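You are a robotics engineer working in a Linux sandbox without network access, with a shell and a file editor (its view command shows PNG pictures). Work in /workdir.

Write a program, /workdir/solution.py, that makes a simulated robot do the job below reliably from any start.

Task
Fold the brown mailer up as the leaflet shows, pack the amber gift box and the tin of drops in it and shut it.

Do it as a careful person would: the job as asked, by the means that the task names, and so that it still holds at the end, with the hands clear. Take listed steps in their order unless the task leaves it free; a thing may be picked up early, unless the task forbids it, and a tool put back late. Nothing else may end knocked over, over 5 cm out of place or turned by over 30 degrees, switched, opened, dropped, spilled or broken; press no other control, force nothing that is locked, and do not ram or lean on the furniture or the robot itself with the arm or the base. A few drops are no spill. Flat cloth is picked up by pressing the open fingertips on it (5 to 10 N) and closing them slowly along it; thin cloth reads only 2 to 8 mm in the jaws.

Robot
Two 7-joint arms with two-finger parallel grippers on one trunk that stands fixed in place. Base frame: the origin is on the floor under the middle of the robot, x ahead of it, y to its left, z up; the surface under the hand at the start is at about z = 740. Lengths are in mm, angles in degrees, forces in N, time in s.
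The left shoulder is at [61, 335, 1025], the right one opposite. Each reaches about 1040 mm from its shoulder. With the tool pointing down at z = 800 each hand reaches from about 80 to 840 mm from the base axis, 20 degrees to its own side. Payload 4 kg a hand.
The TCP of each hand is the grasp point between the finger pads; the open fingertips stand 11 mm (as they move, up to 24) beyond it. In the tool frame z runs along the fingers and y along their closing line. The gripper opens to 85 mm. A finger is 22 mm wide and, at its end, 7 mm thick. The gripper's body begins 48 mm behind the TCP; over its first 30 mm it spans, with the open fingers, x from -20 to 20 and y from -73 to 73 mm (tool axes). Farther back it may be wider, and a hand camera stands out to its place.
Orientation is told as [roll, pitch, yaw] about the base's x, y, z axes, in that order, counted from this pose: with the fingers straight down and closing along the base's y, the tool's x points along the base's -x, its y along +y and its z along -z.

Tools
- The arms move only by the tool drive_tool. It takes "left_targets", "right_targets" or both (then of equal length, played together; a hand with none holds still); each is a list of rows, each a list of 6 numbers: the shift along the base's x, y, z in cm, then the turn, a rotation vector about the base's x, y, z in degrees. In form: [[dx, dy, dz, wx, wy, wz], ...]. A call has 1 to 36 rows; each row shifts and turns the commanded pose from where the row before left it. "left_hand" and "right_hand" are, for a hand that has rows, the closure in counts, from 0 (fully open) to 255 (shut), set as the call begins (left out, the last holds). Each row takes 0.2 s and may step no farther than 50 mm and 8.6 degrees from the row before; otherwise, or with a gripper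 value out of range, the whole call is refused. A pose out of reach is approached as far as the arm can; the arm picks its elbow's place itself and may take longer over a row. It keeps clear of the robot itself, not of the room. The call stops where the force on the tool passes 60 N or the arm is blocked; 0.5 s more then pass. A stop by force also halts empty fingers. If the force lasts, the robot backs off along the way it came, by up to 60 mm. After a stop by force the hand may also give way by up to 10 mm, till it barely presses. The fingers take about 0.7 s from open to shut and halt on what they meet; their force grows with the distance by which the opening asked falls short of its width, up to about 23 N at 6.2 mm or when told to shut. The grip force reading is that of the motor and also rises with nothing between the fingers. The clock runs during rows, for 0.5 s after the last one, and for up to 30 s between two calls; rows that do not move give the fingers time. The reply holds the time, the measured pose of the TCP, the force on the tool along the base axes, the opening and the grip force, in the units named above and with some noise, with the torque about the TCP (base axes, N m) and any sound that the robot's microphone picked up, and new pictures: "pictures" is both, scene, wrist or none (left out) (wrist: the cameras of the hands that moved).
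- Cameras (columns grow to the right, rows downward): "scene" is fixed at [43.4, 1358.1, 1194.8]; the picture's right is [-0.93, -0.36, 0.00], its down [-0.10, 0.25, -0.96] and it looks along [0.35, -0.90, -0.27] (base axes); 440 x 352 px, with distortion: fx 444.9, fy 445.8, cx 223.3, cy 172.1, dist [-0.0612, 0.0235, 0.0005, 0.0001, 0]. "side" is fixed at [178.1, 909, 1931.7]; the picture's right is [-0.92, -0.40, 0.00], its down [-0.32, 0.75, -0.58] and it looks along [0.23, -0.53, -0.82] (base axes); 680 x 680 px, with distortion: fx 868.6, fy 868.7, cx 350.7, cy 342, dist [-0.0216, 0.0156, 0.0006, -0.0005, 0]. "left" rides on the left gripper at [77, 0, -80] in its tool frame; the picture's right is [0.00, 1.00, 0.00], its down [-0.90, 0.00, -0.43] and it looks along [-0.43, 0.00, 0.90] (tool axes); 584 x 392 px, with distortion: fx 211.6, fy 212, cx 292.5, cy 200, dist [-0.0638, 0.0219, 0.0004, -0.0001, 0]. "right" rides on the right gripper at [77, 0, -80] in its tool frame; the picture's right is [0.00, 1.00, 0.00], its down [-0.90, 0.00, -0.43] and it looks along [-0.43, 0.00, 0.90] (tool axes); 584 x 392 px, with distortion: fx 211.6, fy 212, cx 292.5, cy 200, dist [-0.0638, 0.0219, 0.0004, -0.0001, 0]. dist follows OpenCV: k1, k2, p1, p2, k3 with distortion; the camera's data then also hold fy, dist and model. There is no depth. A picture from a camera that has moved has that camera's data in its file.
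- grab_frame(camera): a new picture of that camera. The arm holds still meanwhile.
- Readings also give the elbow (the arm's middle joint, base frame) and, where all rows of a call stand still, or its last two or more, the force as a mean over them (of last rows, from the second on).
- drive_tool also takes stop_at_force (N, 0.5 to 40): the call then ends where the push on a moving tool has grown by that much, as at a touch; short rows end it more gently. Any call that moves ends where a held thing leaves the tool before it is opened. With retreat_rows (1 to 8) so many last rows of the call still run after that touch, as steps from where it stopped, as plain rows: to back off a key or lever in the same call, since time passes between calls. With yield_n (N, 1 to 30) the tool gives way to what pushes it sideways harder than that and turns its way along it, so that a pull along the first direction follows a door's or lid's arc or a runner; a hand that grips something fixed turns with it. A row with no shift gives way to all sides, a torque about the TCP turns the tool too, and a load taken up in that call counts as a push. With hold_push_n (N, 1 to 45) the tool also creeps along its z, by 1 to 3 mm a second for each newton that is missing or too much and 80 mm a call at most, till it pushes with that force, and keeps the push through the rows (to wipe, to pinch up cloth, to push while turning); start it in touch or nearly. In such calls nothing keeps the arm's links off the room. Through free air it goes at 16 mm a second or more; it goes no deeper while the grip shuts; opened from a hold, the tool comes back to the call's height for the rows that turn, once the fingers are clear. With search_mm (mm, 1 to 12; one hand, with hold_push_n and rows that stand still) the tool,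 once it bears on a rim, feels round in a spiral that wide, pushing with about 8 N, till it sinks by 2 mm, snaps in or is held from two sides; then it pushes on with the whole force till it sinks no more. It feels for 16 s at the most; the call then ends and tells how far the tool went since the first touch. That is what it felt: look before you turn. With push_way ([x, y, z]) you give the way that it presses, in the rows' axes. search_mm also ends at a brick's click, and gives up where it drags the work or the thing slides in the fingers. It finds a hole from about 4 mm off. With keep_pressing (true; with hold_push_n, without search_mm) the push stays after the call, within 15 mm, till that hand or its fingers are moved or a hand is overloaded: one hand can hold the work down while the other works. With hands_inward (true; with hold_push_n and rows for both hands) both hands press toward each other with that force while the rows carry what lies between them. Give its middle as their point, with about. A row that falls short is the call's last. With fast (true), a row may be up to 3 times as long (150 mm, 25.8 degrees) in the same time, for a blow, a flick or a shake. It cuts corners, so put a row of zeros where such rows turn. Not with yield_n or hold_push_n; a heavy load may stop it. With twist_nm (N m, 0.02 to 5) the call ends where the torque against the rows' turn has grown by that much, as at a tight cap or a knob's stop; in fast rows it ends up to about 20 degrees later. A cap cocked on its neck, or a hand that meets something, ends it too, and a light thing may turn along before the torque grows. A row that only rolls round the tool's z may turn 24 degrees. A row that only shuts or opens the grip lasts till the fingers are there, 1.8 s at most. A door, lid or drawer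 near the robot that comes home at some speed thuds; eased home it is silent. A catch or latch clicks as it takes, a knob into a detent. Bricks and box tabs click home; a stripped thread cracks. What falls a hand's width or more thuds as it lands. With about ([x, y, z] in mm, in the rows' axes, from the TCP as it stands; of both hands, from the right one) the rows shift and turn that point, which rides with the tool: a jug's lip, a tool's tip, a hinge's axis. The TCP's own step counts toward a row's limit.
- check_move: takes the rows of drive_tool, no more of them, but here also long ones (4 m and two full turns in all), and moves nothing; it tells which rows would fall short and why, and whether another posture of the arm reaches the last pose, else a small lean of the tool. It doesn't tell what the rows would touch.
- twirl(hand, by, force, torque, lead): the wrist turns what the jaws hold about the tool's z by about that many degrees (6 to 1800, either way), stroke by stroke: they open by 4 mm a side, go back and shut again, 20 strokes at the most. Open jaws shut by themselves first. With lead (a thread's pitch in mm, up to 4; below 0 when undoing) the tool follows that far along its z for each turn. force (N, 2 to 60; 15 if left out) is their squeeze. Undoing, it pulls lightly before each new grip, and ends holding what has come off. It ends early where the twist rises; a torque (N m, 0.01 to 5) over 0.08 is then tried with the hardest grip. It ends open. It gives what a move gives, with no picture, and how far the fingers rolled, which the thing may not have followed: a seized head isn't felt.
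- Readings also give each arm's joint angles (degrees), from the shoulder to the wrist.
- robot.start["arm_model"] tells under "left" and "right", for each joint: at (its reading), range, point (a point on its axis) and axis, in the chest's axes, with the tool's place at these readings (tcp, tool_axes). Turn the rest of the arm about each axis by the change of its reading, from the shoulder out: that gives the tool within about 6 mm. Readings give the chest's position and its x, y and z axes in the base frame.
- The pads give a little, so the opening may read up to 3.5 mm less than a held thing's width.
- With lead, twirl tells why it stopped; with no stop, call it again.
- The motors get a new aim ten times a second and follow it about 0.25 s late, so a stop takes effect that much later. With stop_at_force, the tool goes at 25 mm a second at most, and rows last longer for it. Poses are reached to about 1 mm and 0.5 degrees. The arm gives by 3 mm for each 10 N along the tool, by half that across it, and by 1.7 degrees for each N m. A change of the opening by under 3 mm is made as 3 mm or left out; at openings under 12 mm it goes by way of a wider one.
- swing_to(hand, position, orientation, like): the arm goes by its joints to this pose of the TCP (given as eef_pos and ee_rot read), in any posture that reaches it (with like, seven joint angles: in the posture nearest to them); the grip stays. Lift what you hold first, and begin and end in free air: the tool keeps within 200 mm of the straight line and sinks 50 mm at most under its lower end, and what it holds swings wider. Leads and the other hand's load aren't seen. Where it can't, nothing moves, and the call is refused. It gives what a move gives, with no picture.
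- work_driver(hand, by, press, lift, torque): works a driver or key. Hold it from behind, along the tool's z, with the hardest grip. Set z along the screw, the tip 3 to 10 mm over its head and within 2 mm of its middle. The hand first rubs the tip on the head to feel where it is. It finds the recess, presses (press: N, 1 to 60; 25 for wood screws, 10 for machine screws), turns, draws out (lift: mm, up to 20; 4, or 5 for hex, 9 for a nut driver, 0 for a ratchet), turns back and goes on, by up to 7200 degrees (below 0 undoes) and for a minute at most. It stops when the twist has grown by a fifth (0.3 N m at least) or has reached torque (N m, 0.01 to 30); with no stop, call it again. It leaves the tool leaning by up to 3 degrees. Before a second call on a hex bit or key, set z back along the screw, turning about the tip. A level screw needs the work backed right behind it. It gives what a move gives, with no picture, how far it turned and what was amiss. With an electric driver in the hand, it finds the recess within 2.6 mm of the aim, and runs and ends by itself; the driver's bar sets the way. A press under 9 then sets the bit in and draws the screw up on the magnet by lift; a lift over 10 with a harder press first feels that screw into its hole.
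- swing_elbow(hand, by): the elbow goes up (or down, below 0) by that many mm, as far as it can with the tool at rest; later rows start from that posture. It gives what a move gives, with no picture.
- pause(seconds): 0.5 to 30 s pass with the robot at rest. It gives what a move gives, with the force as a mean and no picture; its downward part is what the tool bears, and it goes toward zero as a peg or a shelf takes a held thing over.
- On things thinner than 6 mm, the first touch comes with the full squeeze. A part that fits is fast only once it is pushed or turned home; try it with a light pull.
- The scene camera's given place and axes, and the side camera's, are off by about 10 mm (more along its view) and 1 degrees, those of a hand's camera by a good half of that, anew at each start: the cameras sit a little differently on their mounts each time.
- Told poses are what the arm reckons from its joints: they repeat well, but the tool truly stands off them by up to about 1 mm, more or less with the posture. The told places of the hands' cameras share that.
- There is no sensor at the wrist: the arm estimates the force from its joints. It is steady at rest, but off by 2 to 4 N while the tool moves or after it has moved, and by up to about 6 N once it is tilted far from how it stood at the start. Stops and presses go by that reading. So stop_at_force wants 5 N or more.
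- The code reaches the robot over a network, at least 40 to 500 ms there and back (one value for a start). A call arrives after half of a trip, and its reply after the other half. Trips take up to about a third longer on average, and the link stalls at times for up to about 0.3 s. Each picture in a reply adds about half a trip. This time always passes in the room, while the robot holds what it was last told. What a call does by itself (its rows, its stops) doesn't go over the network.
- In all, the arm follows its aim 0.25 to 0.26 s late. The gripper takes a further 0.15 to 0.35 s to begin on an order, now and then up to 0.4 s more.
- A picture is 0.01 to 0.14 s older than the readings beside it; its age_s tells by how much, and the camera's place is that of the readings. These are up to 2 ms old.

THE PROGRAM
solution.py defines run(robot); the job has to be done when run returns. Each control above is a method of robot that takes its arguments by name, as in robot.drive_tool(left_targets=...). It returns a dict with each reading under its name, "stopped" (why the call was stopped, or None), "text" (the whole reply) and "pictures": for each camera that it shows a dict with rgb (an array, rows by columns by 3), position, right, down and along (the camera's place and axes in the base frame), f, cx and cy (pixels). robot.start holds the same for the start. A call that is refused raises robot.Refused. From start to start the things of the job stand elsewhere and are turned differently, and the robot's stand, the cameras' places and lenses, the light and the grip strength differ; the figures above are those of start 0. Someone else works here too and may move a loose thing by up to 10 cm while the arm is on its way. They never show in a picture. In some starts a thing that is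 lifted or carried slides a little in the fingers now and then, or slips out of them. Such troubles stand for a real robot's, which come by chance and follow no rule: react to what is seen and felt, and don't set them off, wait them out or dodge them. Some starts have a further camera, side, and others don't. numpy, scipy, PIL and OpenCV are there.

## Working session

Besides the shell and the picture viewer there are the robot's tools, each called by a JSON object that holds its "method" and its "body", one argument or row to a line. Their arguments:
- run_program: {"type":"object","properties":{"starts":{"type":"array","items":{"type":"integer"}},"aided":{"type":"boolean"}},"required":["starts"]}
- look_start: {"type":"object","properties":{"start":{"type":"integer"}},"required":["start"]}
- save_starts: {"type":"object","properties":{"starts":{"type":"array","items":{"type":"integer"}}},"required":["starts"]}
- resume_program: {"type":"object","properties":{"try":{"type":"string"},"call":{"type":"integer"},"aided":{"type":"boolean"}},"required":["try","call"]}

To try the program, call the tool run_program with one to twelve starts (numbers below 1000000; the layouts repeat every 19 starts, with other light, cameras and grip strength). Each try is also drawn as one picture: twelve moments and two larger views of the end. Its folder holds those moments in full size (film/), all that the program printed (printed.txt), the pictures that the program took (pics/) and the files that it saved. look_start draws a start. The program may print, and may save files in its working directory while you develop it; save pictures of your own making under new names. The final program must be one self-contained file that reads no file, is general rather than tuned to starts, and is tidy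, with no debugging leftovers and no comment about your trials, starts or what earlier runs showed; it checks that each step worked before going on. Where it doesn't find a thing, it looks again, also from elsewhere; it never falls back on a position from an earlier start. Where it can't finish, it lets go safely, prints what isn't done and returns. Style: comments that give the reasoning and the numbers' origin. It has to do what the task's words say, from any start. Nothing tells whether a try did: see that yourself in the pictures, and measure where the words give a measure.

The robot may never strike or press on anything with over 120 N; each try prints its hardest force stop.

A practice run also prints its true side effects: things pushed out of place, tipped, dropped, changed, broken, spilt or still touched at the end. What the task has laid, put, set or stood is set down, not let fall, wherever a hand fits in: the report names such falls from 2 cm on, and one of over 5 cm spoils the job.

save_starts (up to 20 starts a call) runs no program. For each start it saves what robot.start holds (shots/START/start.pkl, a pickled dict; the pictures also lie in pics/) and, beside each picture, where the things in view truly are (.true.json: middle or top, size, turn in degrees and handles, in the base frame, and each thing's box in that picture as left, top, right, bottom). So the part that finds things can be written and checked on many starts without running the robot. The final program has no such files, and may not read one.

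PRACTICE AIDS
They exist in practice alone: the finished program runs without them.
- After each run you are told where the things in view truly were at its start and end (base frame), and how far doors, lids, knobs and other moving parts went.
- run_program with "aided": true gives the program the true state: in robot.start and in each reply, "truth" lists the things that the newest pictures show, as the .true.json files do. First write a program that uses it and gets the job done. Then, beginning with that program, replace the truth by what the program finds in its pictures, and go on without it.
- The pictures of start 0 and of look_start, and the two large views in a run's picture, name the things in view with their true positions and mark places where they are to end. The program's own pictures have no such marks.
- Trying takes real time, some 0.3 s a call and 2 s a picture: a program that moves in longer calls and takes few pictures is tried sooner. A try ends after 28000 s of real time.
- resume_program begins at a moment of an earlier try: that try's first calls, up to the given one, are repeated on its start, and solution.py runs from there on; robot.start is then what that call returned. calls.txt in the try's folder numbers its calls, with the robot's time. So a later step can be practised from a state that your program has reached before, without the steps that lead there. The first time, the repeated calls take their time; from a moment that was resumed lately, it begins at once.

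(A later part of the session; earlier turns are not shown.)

{"method": "run_program", "body": {
  "starts": [5],
  "aided": true
}}

```text
start 5: the program ran to its end; ended at 127 s after 60 calls; force stops 0; side effects: gift mailer is still touched; gift mailer front is still touched; picture: runs/010_start5/film.png
truly, at the start (base frame, mm): brown mailer middle [431.0, -50.0, 741.0], turned -89.0 degrees; amber gift box middle [655.0, 203.0, 751.0], turned -127.0 degrees; brown mailer inside top [435.0, -50.0, 743.0], turned -89.0 degrees; tin of drops middle [607.0, -255.0, 750.0], turned -81.0 degrees; brown mailer left inner wall middle [427.0, 167.0, 741.0], turned to 0.0 degrees (shut 90.0, open 0.0); brown mailer right back ear middle [533.0, -183.0, 741.0], turned to 0.0 degrees (shut 90.0, open 0.0); brown mailer right inner wall middle [435.0, -266.0, 741.0], turned to 0.0 degrees (shut 90.0, open 0.0); brown mailer left wall top middle [427.0, 130.0, 741.0], turned to 0.0 degrees (shut 90.0, open 0.0); brown mailer left back ear middle [527.0, 87.0, 741.0], turned to 0.0 degrees (shut 90.0, open 0.0); brown mailer right wall top middle [434.0, -230.0, 741.0], turned to 0.0 degrees (shut 90.0, open 0.0); brown mailer left outer wall middle [428.0, 93.0, 741.0], turned to 0.0 degrees (shut 90.0, open 0.0); brown mailer right lid wing middle [634.0, -168.0, 741.0], turned to 0.0 degrees (shut 90.0, open 0.0); brown mailer right outer wall middle [434.0, -192.0, 741.0], turned to 0.0 degrees (shut 90.0, open 0.0); brown mailer left lid wing middle [629.0, 77.0, 741.0], turned to 0.0 degrees (shut 90.0, open 0.0); brown mailer left front ear middle [329.0, 83.0, 741.0], turned to -0.0 degrees (shut 90.0, open 0.0); brown mailer right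 front ear middle [334.0, -187.0, 741.0], turned to -0.0 degrees (shut 90.0, open 0.0)
truly, at the end (base frame, mm): brown mailer middle [399.0, -48.0, 741.0], turned -89.0 degrees; amber gift box middle [655.0, 203.0, 751.0], turned -127.0 degrees; brown mailer inside top [403.0, -48.0, 743.0], turned -89.0 degrees; tin of drops middle [607.0, -255.0, 750.0], turned -81.0 degrees; brown mailer front wall middle [318.0, -49.0, 772.0], turned to 63.1 degrees (shut 90.0, open 0.0); brown mailer back wall middle [500.0, -47.0, 741.0], turned to 0.0 degrees (shut 90.0, open 0.0); brown mailer left front ear middle [316.0, 86.0, 771.0], turned to -0.0 degrees (shut 90.0, open 0.0); brown mailer left outer wall middle [397.0, 94.0, 742.0], turned to 0.0 degrees (shut 90.0, open 0.0); brown mailer right outer wall middle [402.0, -191.0, 742.0], turned to 0.0 degrees (shut 90.0, open 0.0); brown mailer left back ear middle [497.0, 88.0, 742.0], turned to 0.0 degrees (shut 90.0, open 0.0); brown mailer right back ear middle [501.0, -182.0, 742.0], turned to 0.0 degrees (shut 90.0, open 0.0); brown mailer right front ear middle [320.0, -184.0, 771.0], turned to 0.0 degrees (shut 90.0, open 0.0); brown mailer left wall top middle [397.0, 132.0, 742.0], turned to -0.0 degrees (shut 90.0, open 0.0); brown mailer lid middle [599.0, -45.0, 741.0], turned to -0.0 degrees (shut 90.0, open 0.0); brown mailer right wall top middle [402.0, -228.0, 742.0], turned to -0.0 degrees (shut 90.0, open 0.0); brown mailer left inner wall middle [396.0, 169.0, 742.0], turned to -0.0 degrees (shut 90.0, open 0.0)
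truly, parts that move: brown mailer left inner wall turns from 90 (shut) to 0 (open) degrees: 0 at the start, 0 to 0 on the way, -0 at the end; brown mailer right back ear turns from 90 (shut) to 0 (open) degrees: 0 at the start, 0 to 0 on the way, 0 at the end; brown mailer right inner wall turns from 90 (shut) to 0 (open) degrees: 0 at the start, 0 to 0 on the way, 0 at the end; brown mailer left wall top turns from 90 (shut) to 0 (open) degrees: 0 at the start, 0 to 0 on the way, -0 at the end; brown mailer left back ear turns from 90 (shut) to 0 (open) degrees: 0 at the start, 0 to 0 on the way, 0 at the end; brown mailer right wall top turns from 90 (shut) to 0 (open) degrees: 0 at the start, 0 to 0 on the way, -0 at the end; brown mailer left outer wall turns from 90 (shut) to 0 (open) degrees: 0 at the start, 0 to 0 on the way, 0 at the end; brown mailer right lid wing turns from 90 (shut) to 0 (open) degrees: 0 at the start, 0 to 0 on the way, 0 at the end
```

```bash
cd /workdir; ./lg
```

```text
== /workdir/runs/010_start5
slid | 398,-49,741 -89.0 0  | L 0.5,-0.2,-0.5 R 1.9,1.6,-0.9
[397.79001209 -49.00873705 740.        ] -88.96101607567591
press | 398,-49,741 -89.0 0  | L -1.4,-1.0,0.0 R -5.0,-4.5,33.2
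face0 | 398,-49,741 -89.0 0 F=0.6 | L -9.9,0.1,-1.1 R -4.9,-4.3,33.2
face5 | 398,-49,741 -89.0 0 F=5.6 | L -9.5,-0.4,-1.4 R -4.4,-4.3,33.4
face10 | 399,-49,741 -89.0 0 F=10.4 | L -9.9,0.0,-3.1 R -3.9,-4.5,32.7
face15 | 399,-49,741 -89.0 0 F=14.9 | L -8.5,-0.3,-4.3 R -4.0,-4.3,32.5
face20 | 399,-49,741 -89.0 0 F=20.8 | L -7.9,-0.3,-2.8 R -4.0,-4.2,32.6
face25 | 399,-49,741 -89.0 0 F=25.4 | L -9.3,-0.3,-2.0 R -3.7,-4.2,32.4
face30 | 399,-49,741 -89.0 0 F=31.1 | L -8.5,0.9,-0.8 R -3.7,-4.2,32.4
face40 | 399,-49,741 -89.0 0 F=41.6 | L -6.9,-0.4,-1.3 R -3.6,-4.2,32.5
face50 | 399,-49,741 -89.0 0 F=52.1 | L -6.2,0.5,-0.5 R -3.5,-4.4,32.5
  rel | 399,-49,741 -89.0 0 F=25.1 | L -0.7,-1.4,0.5 R -3.6,-4.1,32.5
push60 | 399,-49,741 -89.0 0 F=59.4 | L -3.9,-2.3,-3.8 R -3.5,-3.9,32.5
  back10 | 399,-49,741 -89.0 0 F=52.2 | L -3.2,-1.6,-1.4 R -3.5,-3.7,32.3
  rel | 399,-48,741 -89.0 0 F=30 | L -1.0,-0.9,1.2 R -3.5,-3.8,32.3
push75 | 399,-48,741 -89.0 0 F=72 | L -6.1,-0.9,-2.3 R -3.1,-3.7,32.3
  back10 | 399,-48,741 -89.0 0 F=63.9 | L -3.4,-0.9,0.3 R -2.9,-3.6,32.0
  rel | 399,-48,741 -89.0 0 F=36.9 | L -1.3,-2.1,0.5 R -3.1,-3.6,32.1
push90 | 399,-48,741 -89.0 0 F=86.6 | L -5.4,-0.5,-0.6 R -2.9,-3.5,32.0
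  back10 | 399,-48,741 -89.0 0 F=77.7 | L -3.5,-0.7,0.3 R -2.9,-3.5,31.9
  rel | 399,-48,741 -89.0 0 F=45.1 | L -0.5,-1.4,0.7 R -2.8,-3.4,32.1
push105 | 399,-48,741 -89.0 0 F=101.4 | L -5.8,-1.1,1.4 R -2.8,-3.3,31.9
  back10 | 399,-48,741 -89.0 0 F=91.6 | L -3.7,-2.8,0.5 R -2.8,-3.4,32.0
  rel | 399,-48,741 -89.0 0 F=54 | L -0.6,-1.1,0.0 R -2.7,-3.3,32.0
push120 | 399,-48,741 -89.0 0 F=116 | L -5.4,-1.7,1.4 R -2.5,-3.0,32.1
  back10 | 399,-48,741 -89.0 0 F=107.1 | L -2.7,-1.3,0.8 R -2.5,-3.2,32.0
  rel | 399,-48,741 -89.0 0 F=63.1 | L -1.6,0.1,-0.5 R -2.6,-3.0,31.7
  rel20 | 399,-48,741 -89.0 0 F=63.1 | L -1.3,-0.2,-0.4 R -2.6,-2.9,32.2
```

```bash
cd /workdir; ls; cat lib0.py; cat lg; cat camlib.py; ls runs; ls view
```

```text
camlib.py
lg
lib0.py
mont.py
pics
runs
shots
solution.py
start0
t1.py
t2.py
t3.py
t4.py
tools_sheet.py
view
import numpy as np, cv2, json, time
from scipy.spatial.transform import Rotation as Rot
R0=np.diag([-1.,1.,-1.])
def rpy(r,p,y): return Rot.from_euler('xyz',[r,p,y],degrees=True).as_matrix()@R0
def rot(ax,a): return Rot.from_rotvec(np.array(ax,float)*a,degrees=True).as_matrix()
def V(*a): return np.array(a,float)
SHORT={'front wall':'F','back wall':'B','lid':'lid','tuck flap':'tuck','left front ear':'LFe','right front ear':'RFe','left back ear':'LBe','right back ear':'RBe','left outer wall':'Lo','left wall top':'Lt','left inner wall':'Li','right outer wall':'Ro','right wall top':'Rt','right inner wall':'Ri','left lid wing':'Lw','right lid wing':'Rw'}
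def log(*a):
    with open('log.txt','a') as f: print(*a,file=f)
class Bot:
    def __init__(s,robot):
        s.r=robot; s.last=robot.start
        s.cmd={h:s.pose(h) for h in('left','right')}
    def pose(s,h): return np.array(s.last[h+'_eef_pos'],float), rpy(*s.last[h+'_ee_rot'])
    def rows(s,h,way,step=40,turn=8):
        p,R=s.cmd[h]; out=[]
        for q,Q in way:
            q=np.array(q,float); w=Rot.from_matrix(Q@R.T).as_rotvec(degrees=True)
            n=max(1,int(np.ceil(max(np.linalg.norm(q-p)/step,np.linalg.norm(w)/turn))))
            out+=[[float(x) for x in list((q-p)/n/10)+list(w/n)]]*n; p,R=q,Q
        s.cmd[h]=(p,R); return out
    def go(s,left=None,right=None,step=40,turn=8,lh=None,rh=None,**k):
        rows={h:s.rows(h,w,step,turn) for h,w in(('left',left),('right',right)) if w is not None}
        n=max(len(r) for r in rows.values())
        for h in rows: rows[h]=rows[h]+[[0.]*6]*(n-len(rows[h]))
        for i in range(0,n,36):
            a={h+'_targets':r[i:i+36] for h,r in rows.items()}
            if lh is not None: a['left_hand']=lh
            if rh is not None: a['right_hand']=rh
            s.last=s.r.drive_tool(**a,**k)
            if s.last['stopped']:
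                log('   STOP',s.last['stopped'])
                for h in rows: s.cmd[h]=s.pose(h)
                break
        return s.last
    def rel(s,h,d,**k):
        p,R=s.cmd[h]; return s.go(**{h:[(p+np.array(d,float),R)]},**k)
    def show(s,tag):
        t={x['name']:x for x in s.last.get('truth',[])}
        m=t.get('brown mailer',{})
        a=' '.join('%s=%g'%(v,t['brown mailer '+k]['now']) for k,v in SHORT.items() if 'brown mailer '+k in t and abs(t['brown mailer '+k]['now'])>0.5)
        L=s.last
        f=lambda v:','.join('%.0f'%x for x in v); g=lambda v:','.join('%.1f'%x for x in v)
        log(tag,'|',f(m.get('centre',[])),m.get('yaw'),m.get('tilt'),a,'| L',g(L['left_contact_force']),'R',g(L['right_contact_force']))
def true_frame(truth):
    """mailer frame from the unfolded parts' pivots"""
    t={x['name']:x for x in truth}; m=t['brown mailer']
    loc={'brown mailer':(0,0)}; A=[(0,0)]; B=[m['centre'][:2]]
    for n,q in (('front wall',(0,-66.7)),('back wall',(0,66.7)),('left outer wall',(-108.5,0)),('right outer wall',(108.5,0))):
        if 'brown mailer '+n in t: A.append(q); B.append(t['brown mailer '+n]['pivot'][:2])
    for n,s in (('left',-1),('right',1)):
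        for k,u in (('wall top',176.5),('inner wall',183.1)):
            x=t.get('brown mailer %s %s'%(n,k))
            if x and x['pivot'][2]<744: A.append((s*u,0)); B.append(x['pivot'][:2])
    A=np.array(A,float);B=np.array(B,float); a=A-A.mean(0); b=B-B.mean(0)
    yaw=np.degrees(np.arctan2((a[:,0]*b[:,1]-a[:,1]*b[:,0]).sum(),(a*b).sum())) if len(A)>2 else m['yaw']
    M=rot([0,0,1],yaw); c=B.mean(0)-M[:2,:2]@A.mean(0)
    return V(c[0],c[1],740),yaw,M
#!/bin/bash
# newest run's logs
n=$(ls -d /workdir/runs/* | sed 's/.*\///; s/_.*//' | sort -n | tail -1)
for d in /workdir/runs/${n}_*; do echo "== $d"; cat $d/log.txt 2>/dev/null; done
import numpy as np,cv2,json
def load(base):
    c=json.load(open(base+'.json')); c={k:(np.array(v,float) if isinstance(v,list) else v) for k,v in c.items()}
    c['rgb']=cv2.imread(base+'.png')[...,::-1].copy(); return c
def project(c,P):
    d=np.asarray(P,float)-c['position']; z=d@c['along']; x=d@c['right']/z; y=d@c['down']/z
    k1,k2,p1,p2,k3=c['dist']; r2=x*x+y*y; f=1+k1*r2+k2*r2*r2+k3*r2**3
    xd=x*f+2*p1*x*y+p2*(r2+2*x*x); yd=y*f+p1*(r2+2*y*y)+2*p2*x*y
    return np.stack([c['f']*xd+c['cx'],c['fy']*yd+c['cy']],-1)
002_start5
003_start5
004_start5
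005_start5
006_start5
007_start5
007_start8
008_start5
009_start5
010_start5
a.png
leaf.png
maps.png
ortho.png
sides.png
```

```bash
cd /workdir; ls shots/5 shots/5/pics; cat shots/5/pics/*side*.true.json | head -c 6000
```

```text
shots/5:
pics
start.pkl

shots/5/pics:
000_left.json
000_left.png
000_left.true.json
000_right.json
000_right.png
000_right.true.json
000_scene.json
000_scene.png
000_scene.true.json
000_side.json
000_side.png
000_side.true.json
{"time_s": 0.0, "things": [{"name": "brown mailer", "centre": [431.0, -50.0, 741.0], "size": [216.0, 133.0, 3.0], "yaw": -89.0, "tilt": 0, "foot_top_z": [740.0, 743.0], "box": [326, 341, 424, 440]}, {"name": "amber gift box", "centre": [655.0, 203.0, 751.0], "size": [75.0, 50.0, 22.0], "yaw": -127.0, "tilt": 0, "foot_top_z": [740.0, 762.0], "box": [188, 437, 240, 482]}, {"name": "brown mailer inside", "top": [435.0, -50.0, 743.0], "size": [172.0, 106.0], "yaw": -89.0}, {"name": "tin of drops", "centre": [607.0, -255.0, 750.0], "size": [54.0, 54.0, 20.0], "yaw": -81.0, "tilt": 0, "foot_top_z": [740.0, 760.0], "box": [311, 284, 337, 305]}, {"name": "brown mailer left inner wall", "centre": [427.0, 167.0, 741.0], "handles": [[426.0, 193.0, 741.0]], "moves": "turns", "axis": [1.0, 0.02, 0.0], "pivot": [427.0, 133.0, 741.0], "now": 0.0, "shut_open": [90.0, 0.0], "box": [306, 455, 385, 502]}, {"name": "brown mailer right back ear", "centre": [533.0, -183.0, 741.0], "handles": [[529.0, -207.0, 741.0]], "moves": "turns", "axis": [-1.0, -0.02, 0.0], "pivot": [534.0, -153.0, 741.0], "now": 0.0, "shut_open": [90.0, 0.0], "box": [331, 316, 365, 342]}, {"name": "brown mailer right inner wall", "centre": [435.0, -266.0, 741.0], "handles": [[435.0, -292.0, 741.0]], "moves": "turns", "axis": [-1.0, -0.02, 0.0], "pivot": [434.0, -233.0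, 741.0], "now": 0.0, "shut_open": [90.0, 0.0], "box": [371, 295, 396, 321]}, {"name": "brown mailer left wall top", "centre": [427.0, 130.0, 741.0], "moves": "turns", "axis": [1.0, 0.02, 0.0], "pivot": [427.0, 127.0, 741.0], "now": 0.0, "shut_open": [90.0, 0.0], "box": [316, 452, 386, 472]}, {"name": "brown mailer left back ear", "centre": [527.0, 87.0, 741.0], "handles": [[523.0, 111.0, 741.0]], "moves": "turns", "axis": [1.0, 0.02, 0.0], "pivot": [530.0, 57.0, 741.0], "now": 0.0, "shut_open": [90.0, 0.0], "box": [288, 414, 326, 447]}, {"name": "brown mailer right wall top", "centre": [434.0, -230.0, 741.0], "moves": "turns", "axis": [-1.0, -0.02, 0.0], "pivot": [434.0, -226.0, 741.0], "now": 0.0, "shut_open": [90.0, 0.0], "box": [370, 316, 398, 324]}, {"name": "brown mailer left outer wall", "centre": [428.0, 93.0, 741.0], "moves": "turns", "axis": [1.0, 0.02, 0.0], "pivot": [429.0, 59.0, 741.0], "now": 0.0, "shut_open": [90.0, 0.0], "box": [315, 423, 397, 470]}, {"name": "brown mailer right lid wing", "centre": [634.0, -168.0, 741.0], "handles": [[648.0, -194.0, 741.0]], "moves": "turns", "axis": [-1.0, -0.02, 0.0], "pivot": [630.0, -143.0, 741.0], "now": 0.0, "shut_open": [90.0, 0.0]}, {"name": "brown mailer right outer wall", "centre": [434.0, -192.0, 741.0], "moves": "turns", "axis": [-1.0, -0.02, 0.0], "pivot": [433.0, -158.0, 741.0], "now": 0.0, "shut_open": [90.0, 0.0], "box": [359, 318, 421, 354]}, {"name": "brown mailer left lid wing", "centre": [629.0, 77.0, 741.0], "handles": [[642.0, 102.0, 741.0]], "moves": "turns", "axis": [1.0, 0.02, 0.0], "pivot": [627.0, 51.0, 741.0], "now": 0.0, "shut_open": [90.0, 0.0], "box": [230, 396, 292, 428]}, {"name": "brown mailer left front ear", "centre": [329.0, 83.0, 741.0], "handles": [[333.0, 108.0, 741.0]], "moves": "turns",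 "axis": [1.0, 0.02, 0.0], "pivot": [328.0, 53.0, 741.0], "now": -0.0, "shut_open": [90.0, 0.0], "box": [392, 438, 433, 472]}, {"name": "brown mailer right front ear", "centre": [334.0, -187.0, 741.0], "handles": [[339.0, -211.0, 741.0]], "moves": "turns", "axis": [-1.0, -0.02, 0.0], "pivot": [332.0, -157.0, 741.0], "now": -0.0, "shut_open": [90.0, 0.0]}]}
```

View /workdir/view/leaf.png

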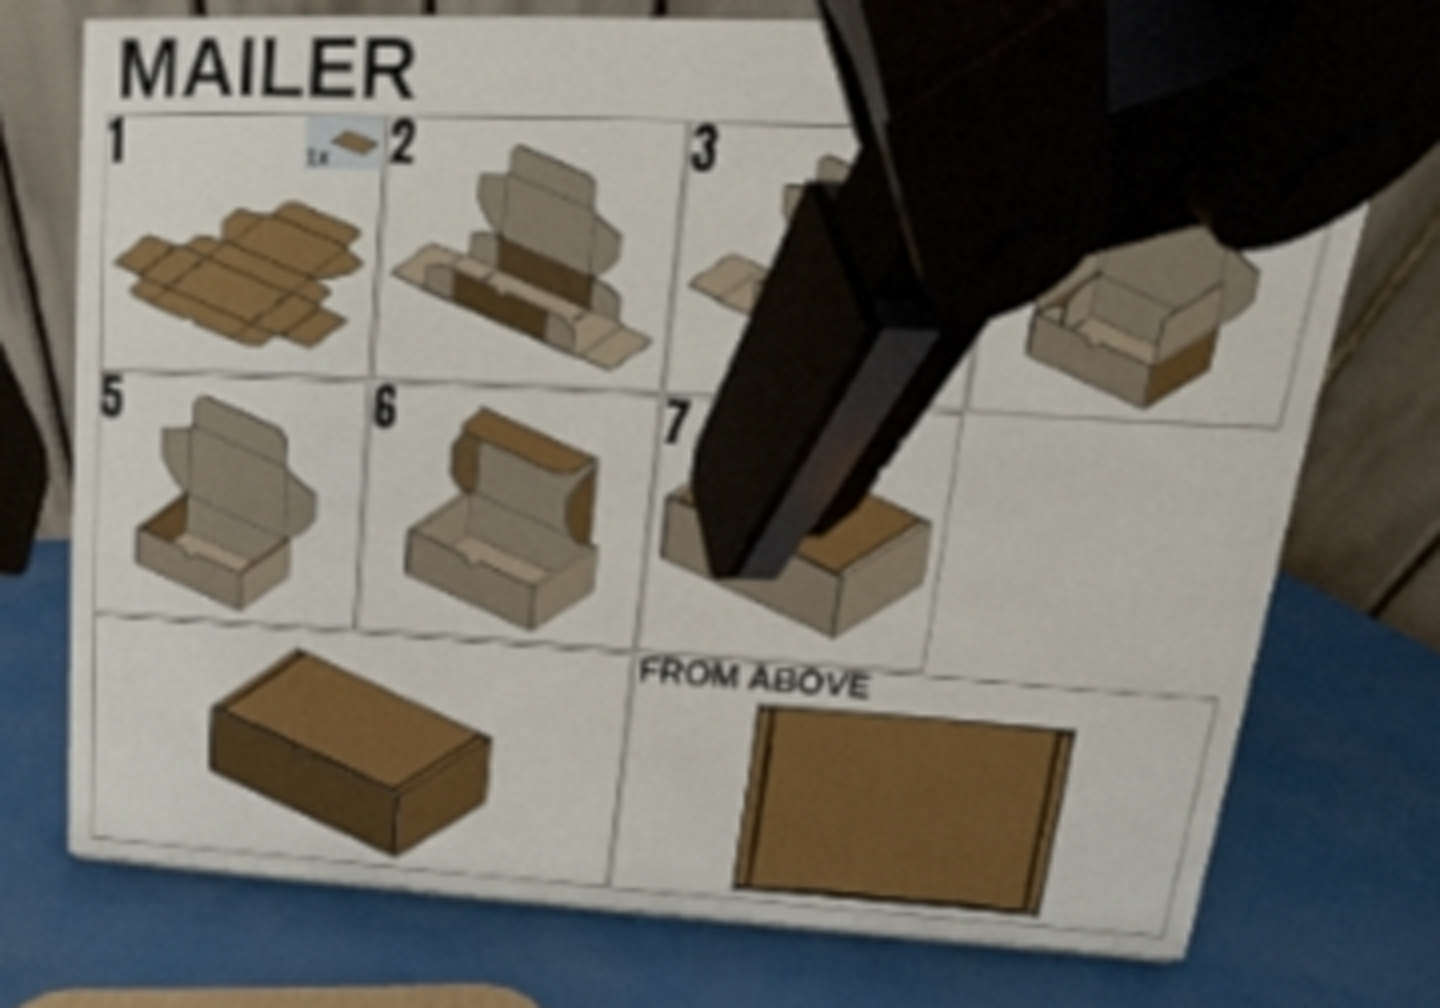

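View /workdir/view/maps.png

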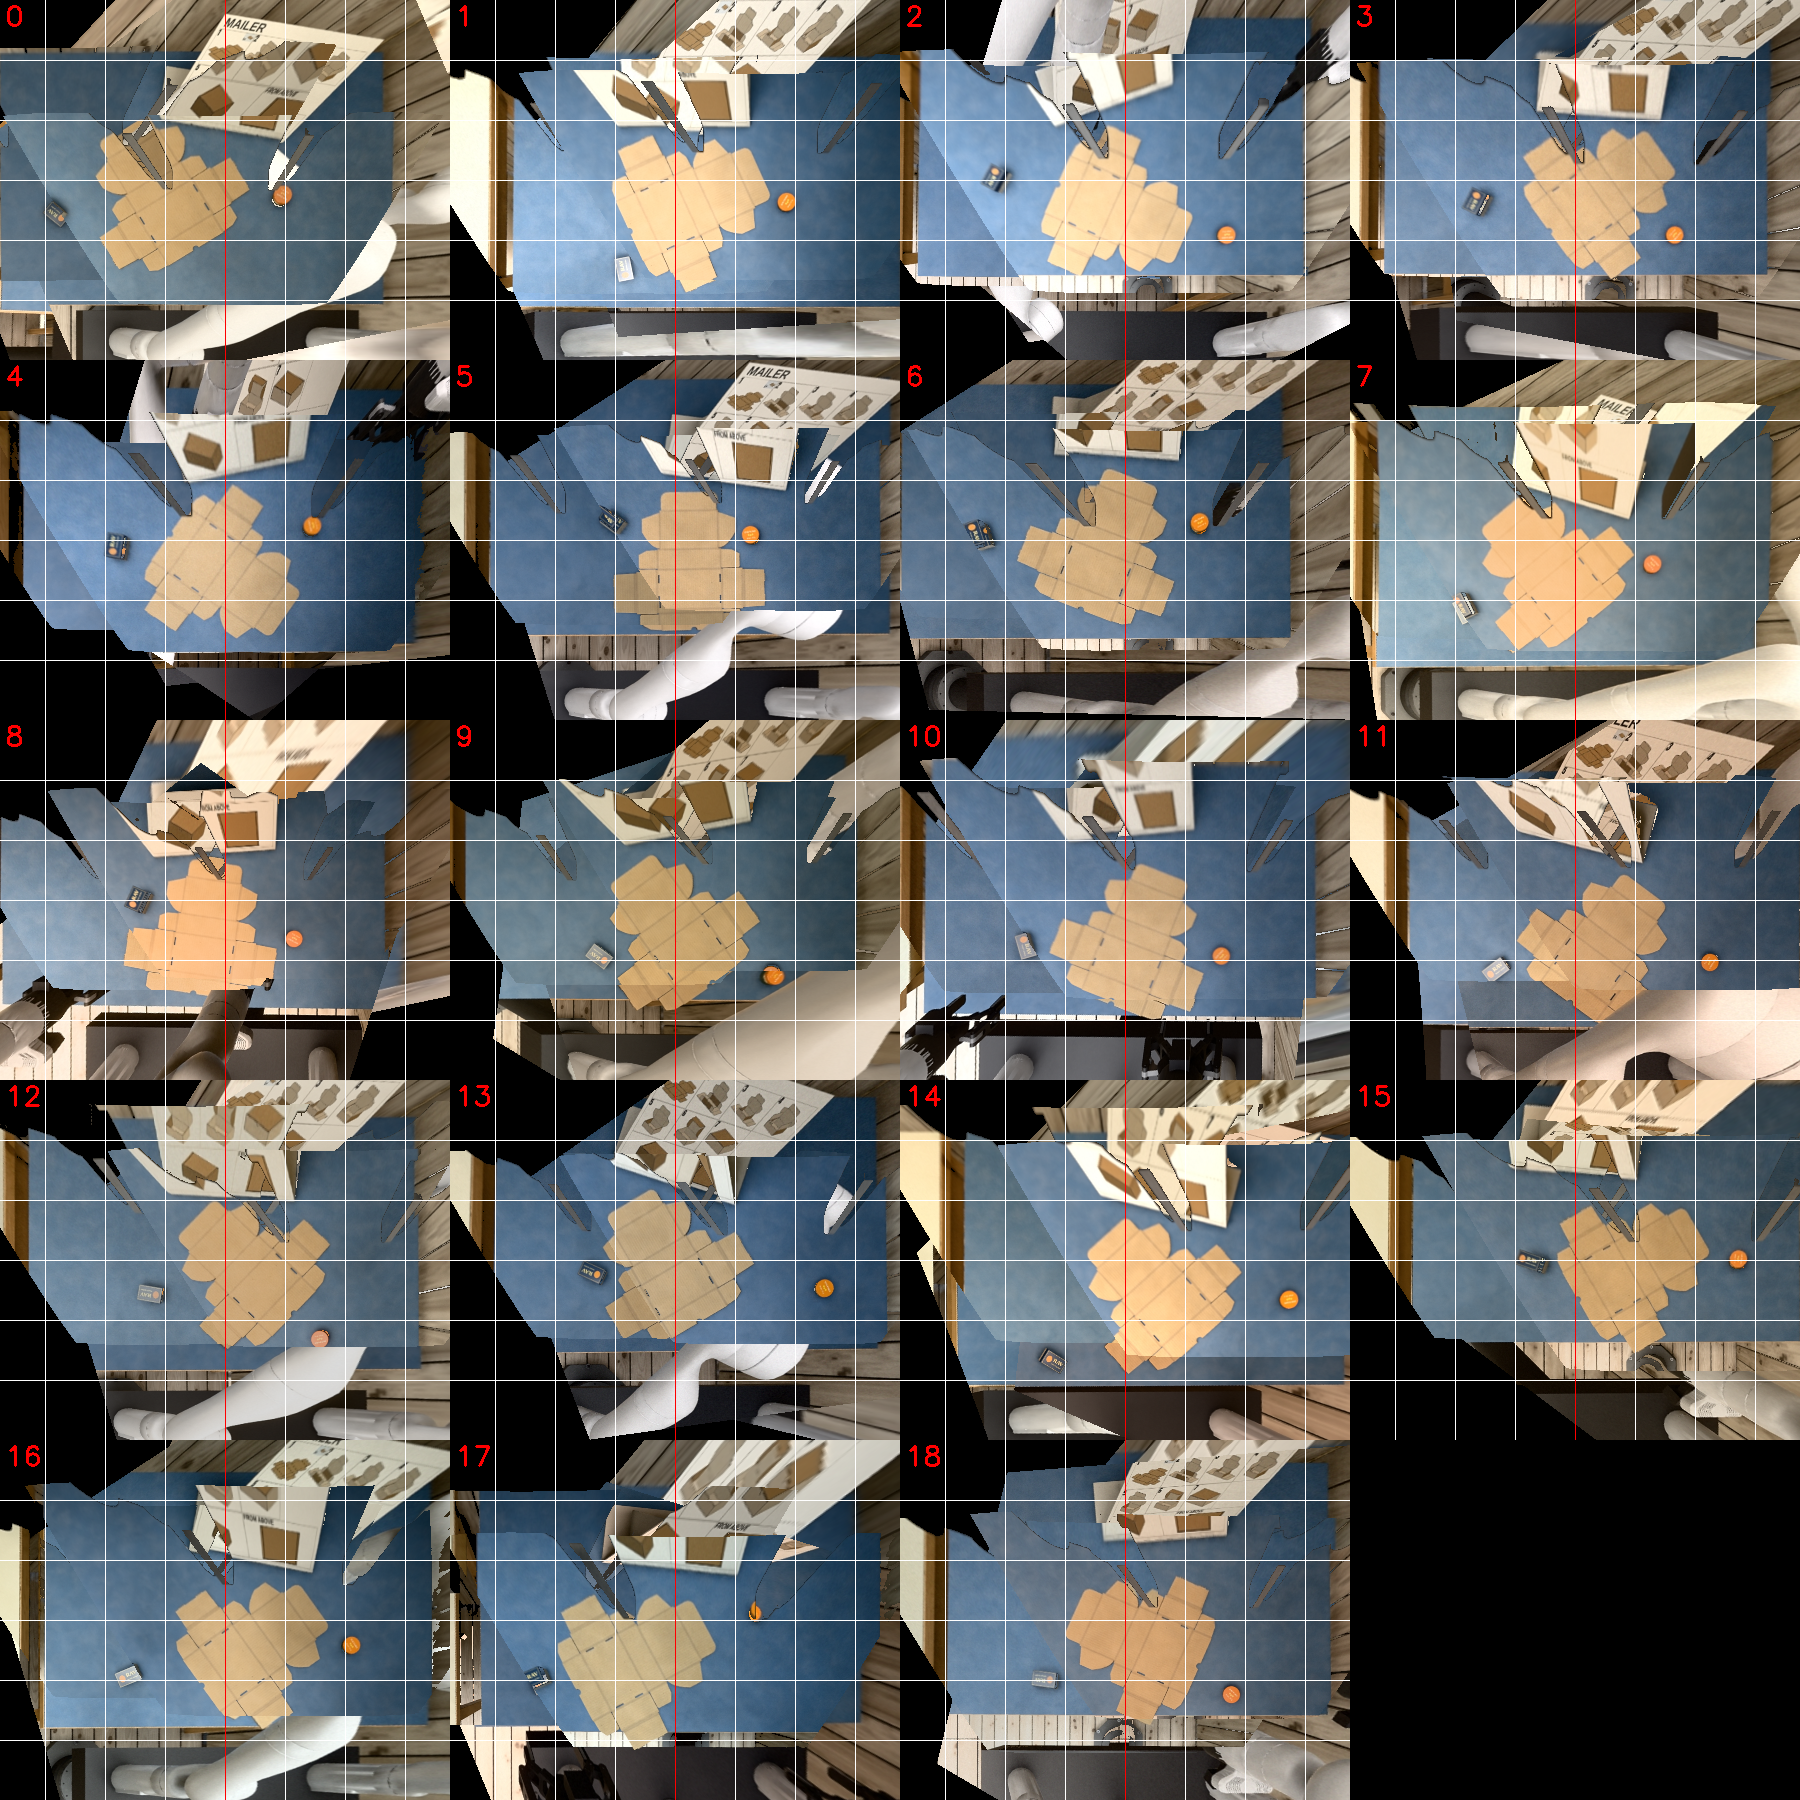

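View /workdir/runs/010_start5/film.png

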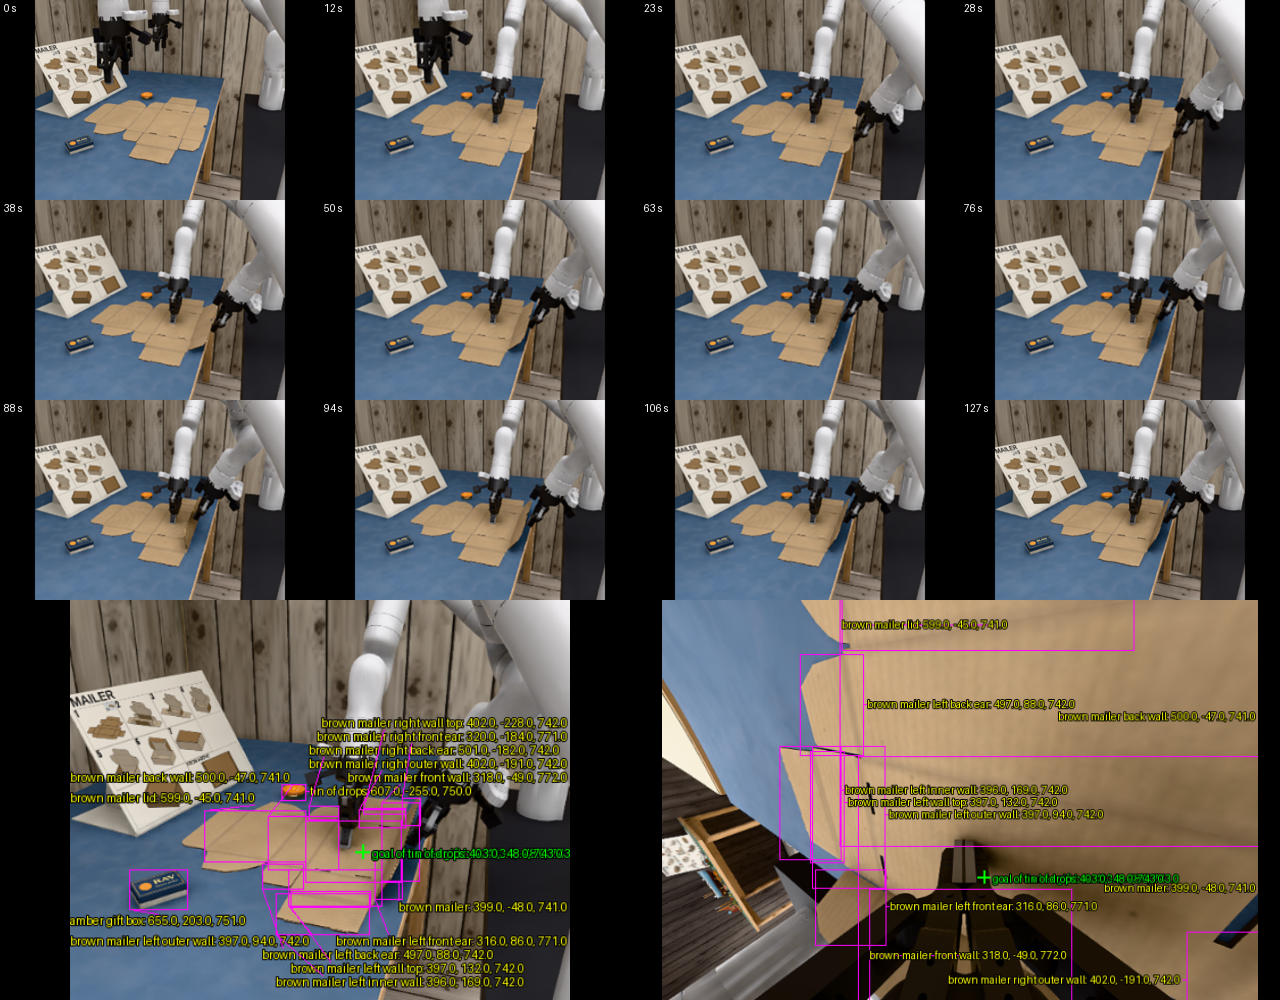

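```bash
cd /workdir; cat runs/010_start5/log.txt; tail -n +56 solution.py; cat runs/010_start5/printed.txt
```

```text
slid | 398,-49,741 -89.0 0  | L 0.5,-0.2,-0.5 R 1.9,1.6,-0.9
[397.79001209 -49.00873705 740.        ] -88.96101607567591
press | 398,-49,741 -89.0 0  | L -1.4,-1.0,0.0 R -5.0,-4.5,33.2
face0 | 398,-49,741 -89.0 0 F=0.6 | L -9.9,0.1,-1.1 R -4.9,-4.3,33.2
face5 | 398,-49,741 -89.0 0 F=5.6 | L -9.5,-0.4,-1.4 R -4.4,-4.3,33.4
face10 | 399,-49,741 -89.0 0 F=10.4 | L -9.9,0.0,-3.1 R -3.9,-4.5,32.7
face15 | 399,-49,741 -89.0 0 F=14.9 | L -8.5,-0.3,-4.3 R -4.0,-4.3,32.5
face20 | 399,-49,741 -89.0 0 F=20.8 | L -7.9,-0.3,-2.8 R -4.0,-4.2,32.6
face25 | 399,-49,741 -89.0 0 F=25.4 | L -9.3,-0.3,-2.0 R -3.7,-4.2,32.4
face30 | 399,-49,741 -89.0 0 F=31.1 | L -8.5,0.9,-0.8 R -3.7,-4.2,32.4
face40 | 399,-49,741 -89.0 0 F=41.6 | L -6.9,-0.4,-1.3 R -3.6,-4.2,32.5
face50 | 399,-49,741 -89.0 0 F=52.1 | L -6.2,0.5,-0.5 R -3.5,-4.4,32.5
  rel | 399,-49,741 -89.0 0 F=25.1 | L -0.7,-1.4,0.5 R -3.6,-4.1,32.5
push60 | 399,-49,741 -89.0 0 F=59.4 | L -3.9,-2.3,-3.8 R -3.5,-3.9,32.5
  back10 | 399,-49,741 -89.0 0 F=52.2 | L -3.2,-1.6,-1.4 R -3.5,-3.7,32.3
  rel | 399,-48,741 -89.0 0 F=30 | L -1.0,-0.9,1.2 R -3.5,-3.8,32.3
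push75 | 399,-48,741 -89.0 0 F=72 | L -6.1,-0.9,-2.3 R -3.1,-3.7,32.3
  back10 | 399,-48,741 -89.0 0 F=63.9 | L -3.4,-0.9,0.3 R -2.9,-3.6,32.0
  rel | 399,-48,741 -89.0 0 F=36.9 | L -1.3,-2.1,0.5 R -3.1,-3.6,32.1
push90 | 399,-48,741 -89.0 0 F=86.6 | L -5.4,-0.5,-0.6 R -2.9,-3.5,32.0
  back10 | 399,-48,741 -89.0 0 F=77.7 | L -3.5,-0.7,0.3 R -2.9,-3.5,31.9
  rel | 399,-48,741 -89.0 0 F=45.1 | L -0.5,-1.4,0.7 R -2.8,-3.4,32.1
push105 | 399,-48,741 -89.0 0 F=101.4 | L -5.8,-1.1,1.4 R -2.8,-3.3,31.9
  back10 | 399,-48,741 -89.0 0 F=91.6 | L -3.7,-2.8,0.5 R -2.8,-3.4,32.0
  rel | 399,-48,741 -89.0 0 F=54 | L -0.6,-1.1,0.0 R -2.7,-3.3,32.0
push120 | 399,-48,741 -89.0 0 F=116 | L -5.4,-1.7,1.4 R -2.5,-3.0,32.1
  back10 | 399,-48,741 -89.0 0 F=107.1 | L -2.7,-1.3,0.8 R -2.5,-3.2,32.0
  rel | 399,-48,741 -89.0 0 F=63.1 | L -1.6,0.1,-0.5 R -2.6,-3.0,31.7
  rel20 | 399,-48,741 -89.0 0 F=63.1 | L -1.3,-0.2,-0.4 R -2.6,-2.9,32.2
    yaw=np.degrees(np.arctan2((a[:,0]*b[:,1]-a[:,1]*b[:,0]).sum(),(a*b).sum())) if len(A)>2 else m['yaw']
    M=rot([0,0,1],yaw); c=B.mean(0)-M[:2,:2]@A.mean(0)
    return V(c[0],c[1],740),yaw,M
def run(robot):
    b=Bot(robot)
    c,yaw,M=true_frame(robot.start['truth'])
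    W=lambda u,v,z: c+M@V(u,v,z)
    R=rpy(-10,-25,yaw+90); Rr=rpy(-30,0,yaw-90)
    def K(v,z,u=-45): return (W(u,v,z)-R@V(-11,7,24),R)
    H=lambda z,v=0:(W(-10,v,z)-Rr@V(0,7,24),Rr)
    p=b.cmd['right'][0]
    b.go(right=[(p,rpy(0,0,-90)),(p,rpy(0,0,-179))])
    b.go(right=[H(30,20)],lh=255,rh=255)
    b.go(right=[H(-3,20)],step=10); b.go(right=[H(-3,-25)],step=5); b.go(right=[H(20,-25)]); b.show('slid')
    b.last=robot.grab_frame(camera='right')|{k:v for k,v in b.last.items() if k!='truth'}
    c,yaw,M=true_frame(b.last['truth']); log(c,yaw)
    b.go(left=[K(-150,30)],right=[H(30,20)],lh=255,rh=255,pictures='both')
    b.go(left=[K(-135,-20)],right=[H(-15,20)],step=10); b.show('press')
    def face(th,ov=4):
        t=np.radians(th); return K(-66.7-68.6*np.cos(t)+22*0.42+ov*0.9,68.6*np.sin(t)-22*0.9+ov*0.42)
    def pol(th,r=50,off=1.5):
        t=np.radians(th); return K(-66.7-r*np.cos(t)-off*np.sin(t),1.5+r*np.sin(t)-off*np.cos(t))
    def rd(tag):
        b.last=robot.pause(seconds=1); b.show(tag)
    for a in (0,5,10,15,20,25,30,40,50):
        b.go(left=[face(a,6)],step=3); rd('face%d'%a)
    b.go(left=[K(-150,20)],step=10); rd('  rel')
    b.go(left=[face(30,0),face(45,2)],step=10)
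    for th in (60,75,90,105,120):
        b.go(left=[pol(t) for t in range(55,th+1,5)],step=10); rd('push%d'%th)
        b.go(left=[pol(t) for t in range(th,th-11,-5)],step=10); rd('  back10')
        b.go(left=[pol(t,50,3+max(0,55-t)) for t in range(th-10,th-56,-15)],step=10); rd('  rel')
    b.last=robot.pause(seconds=20); b.show('  rel20')
```

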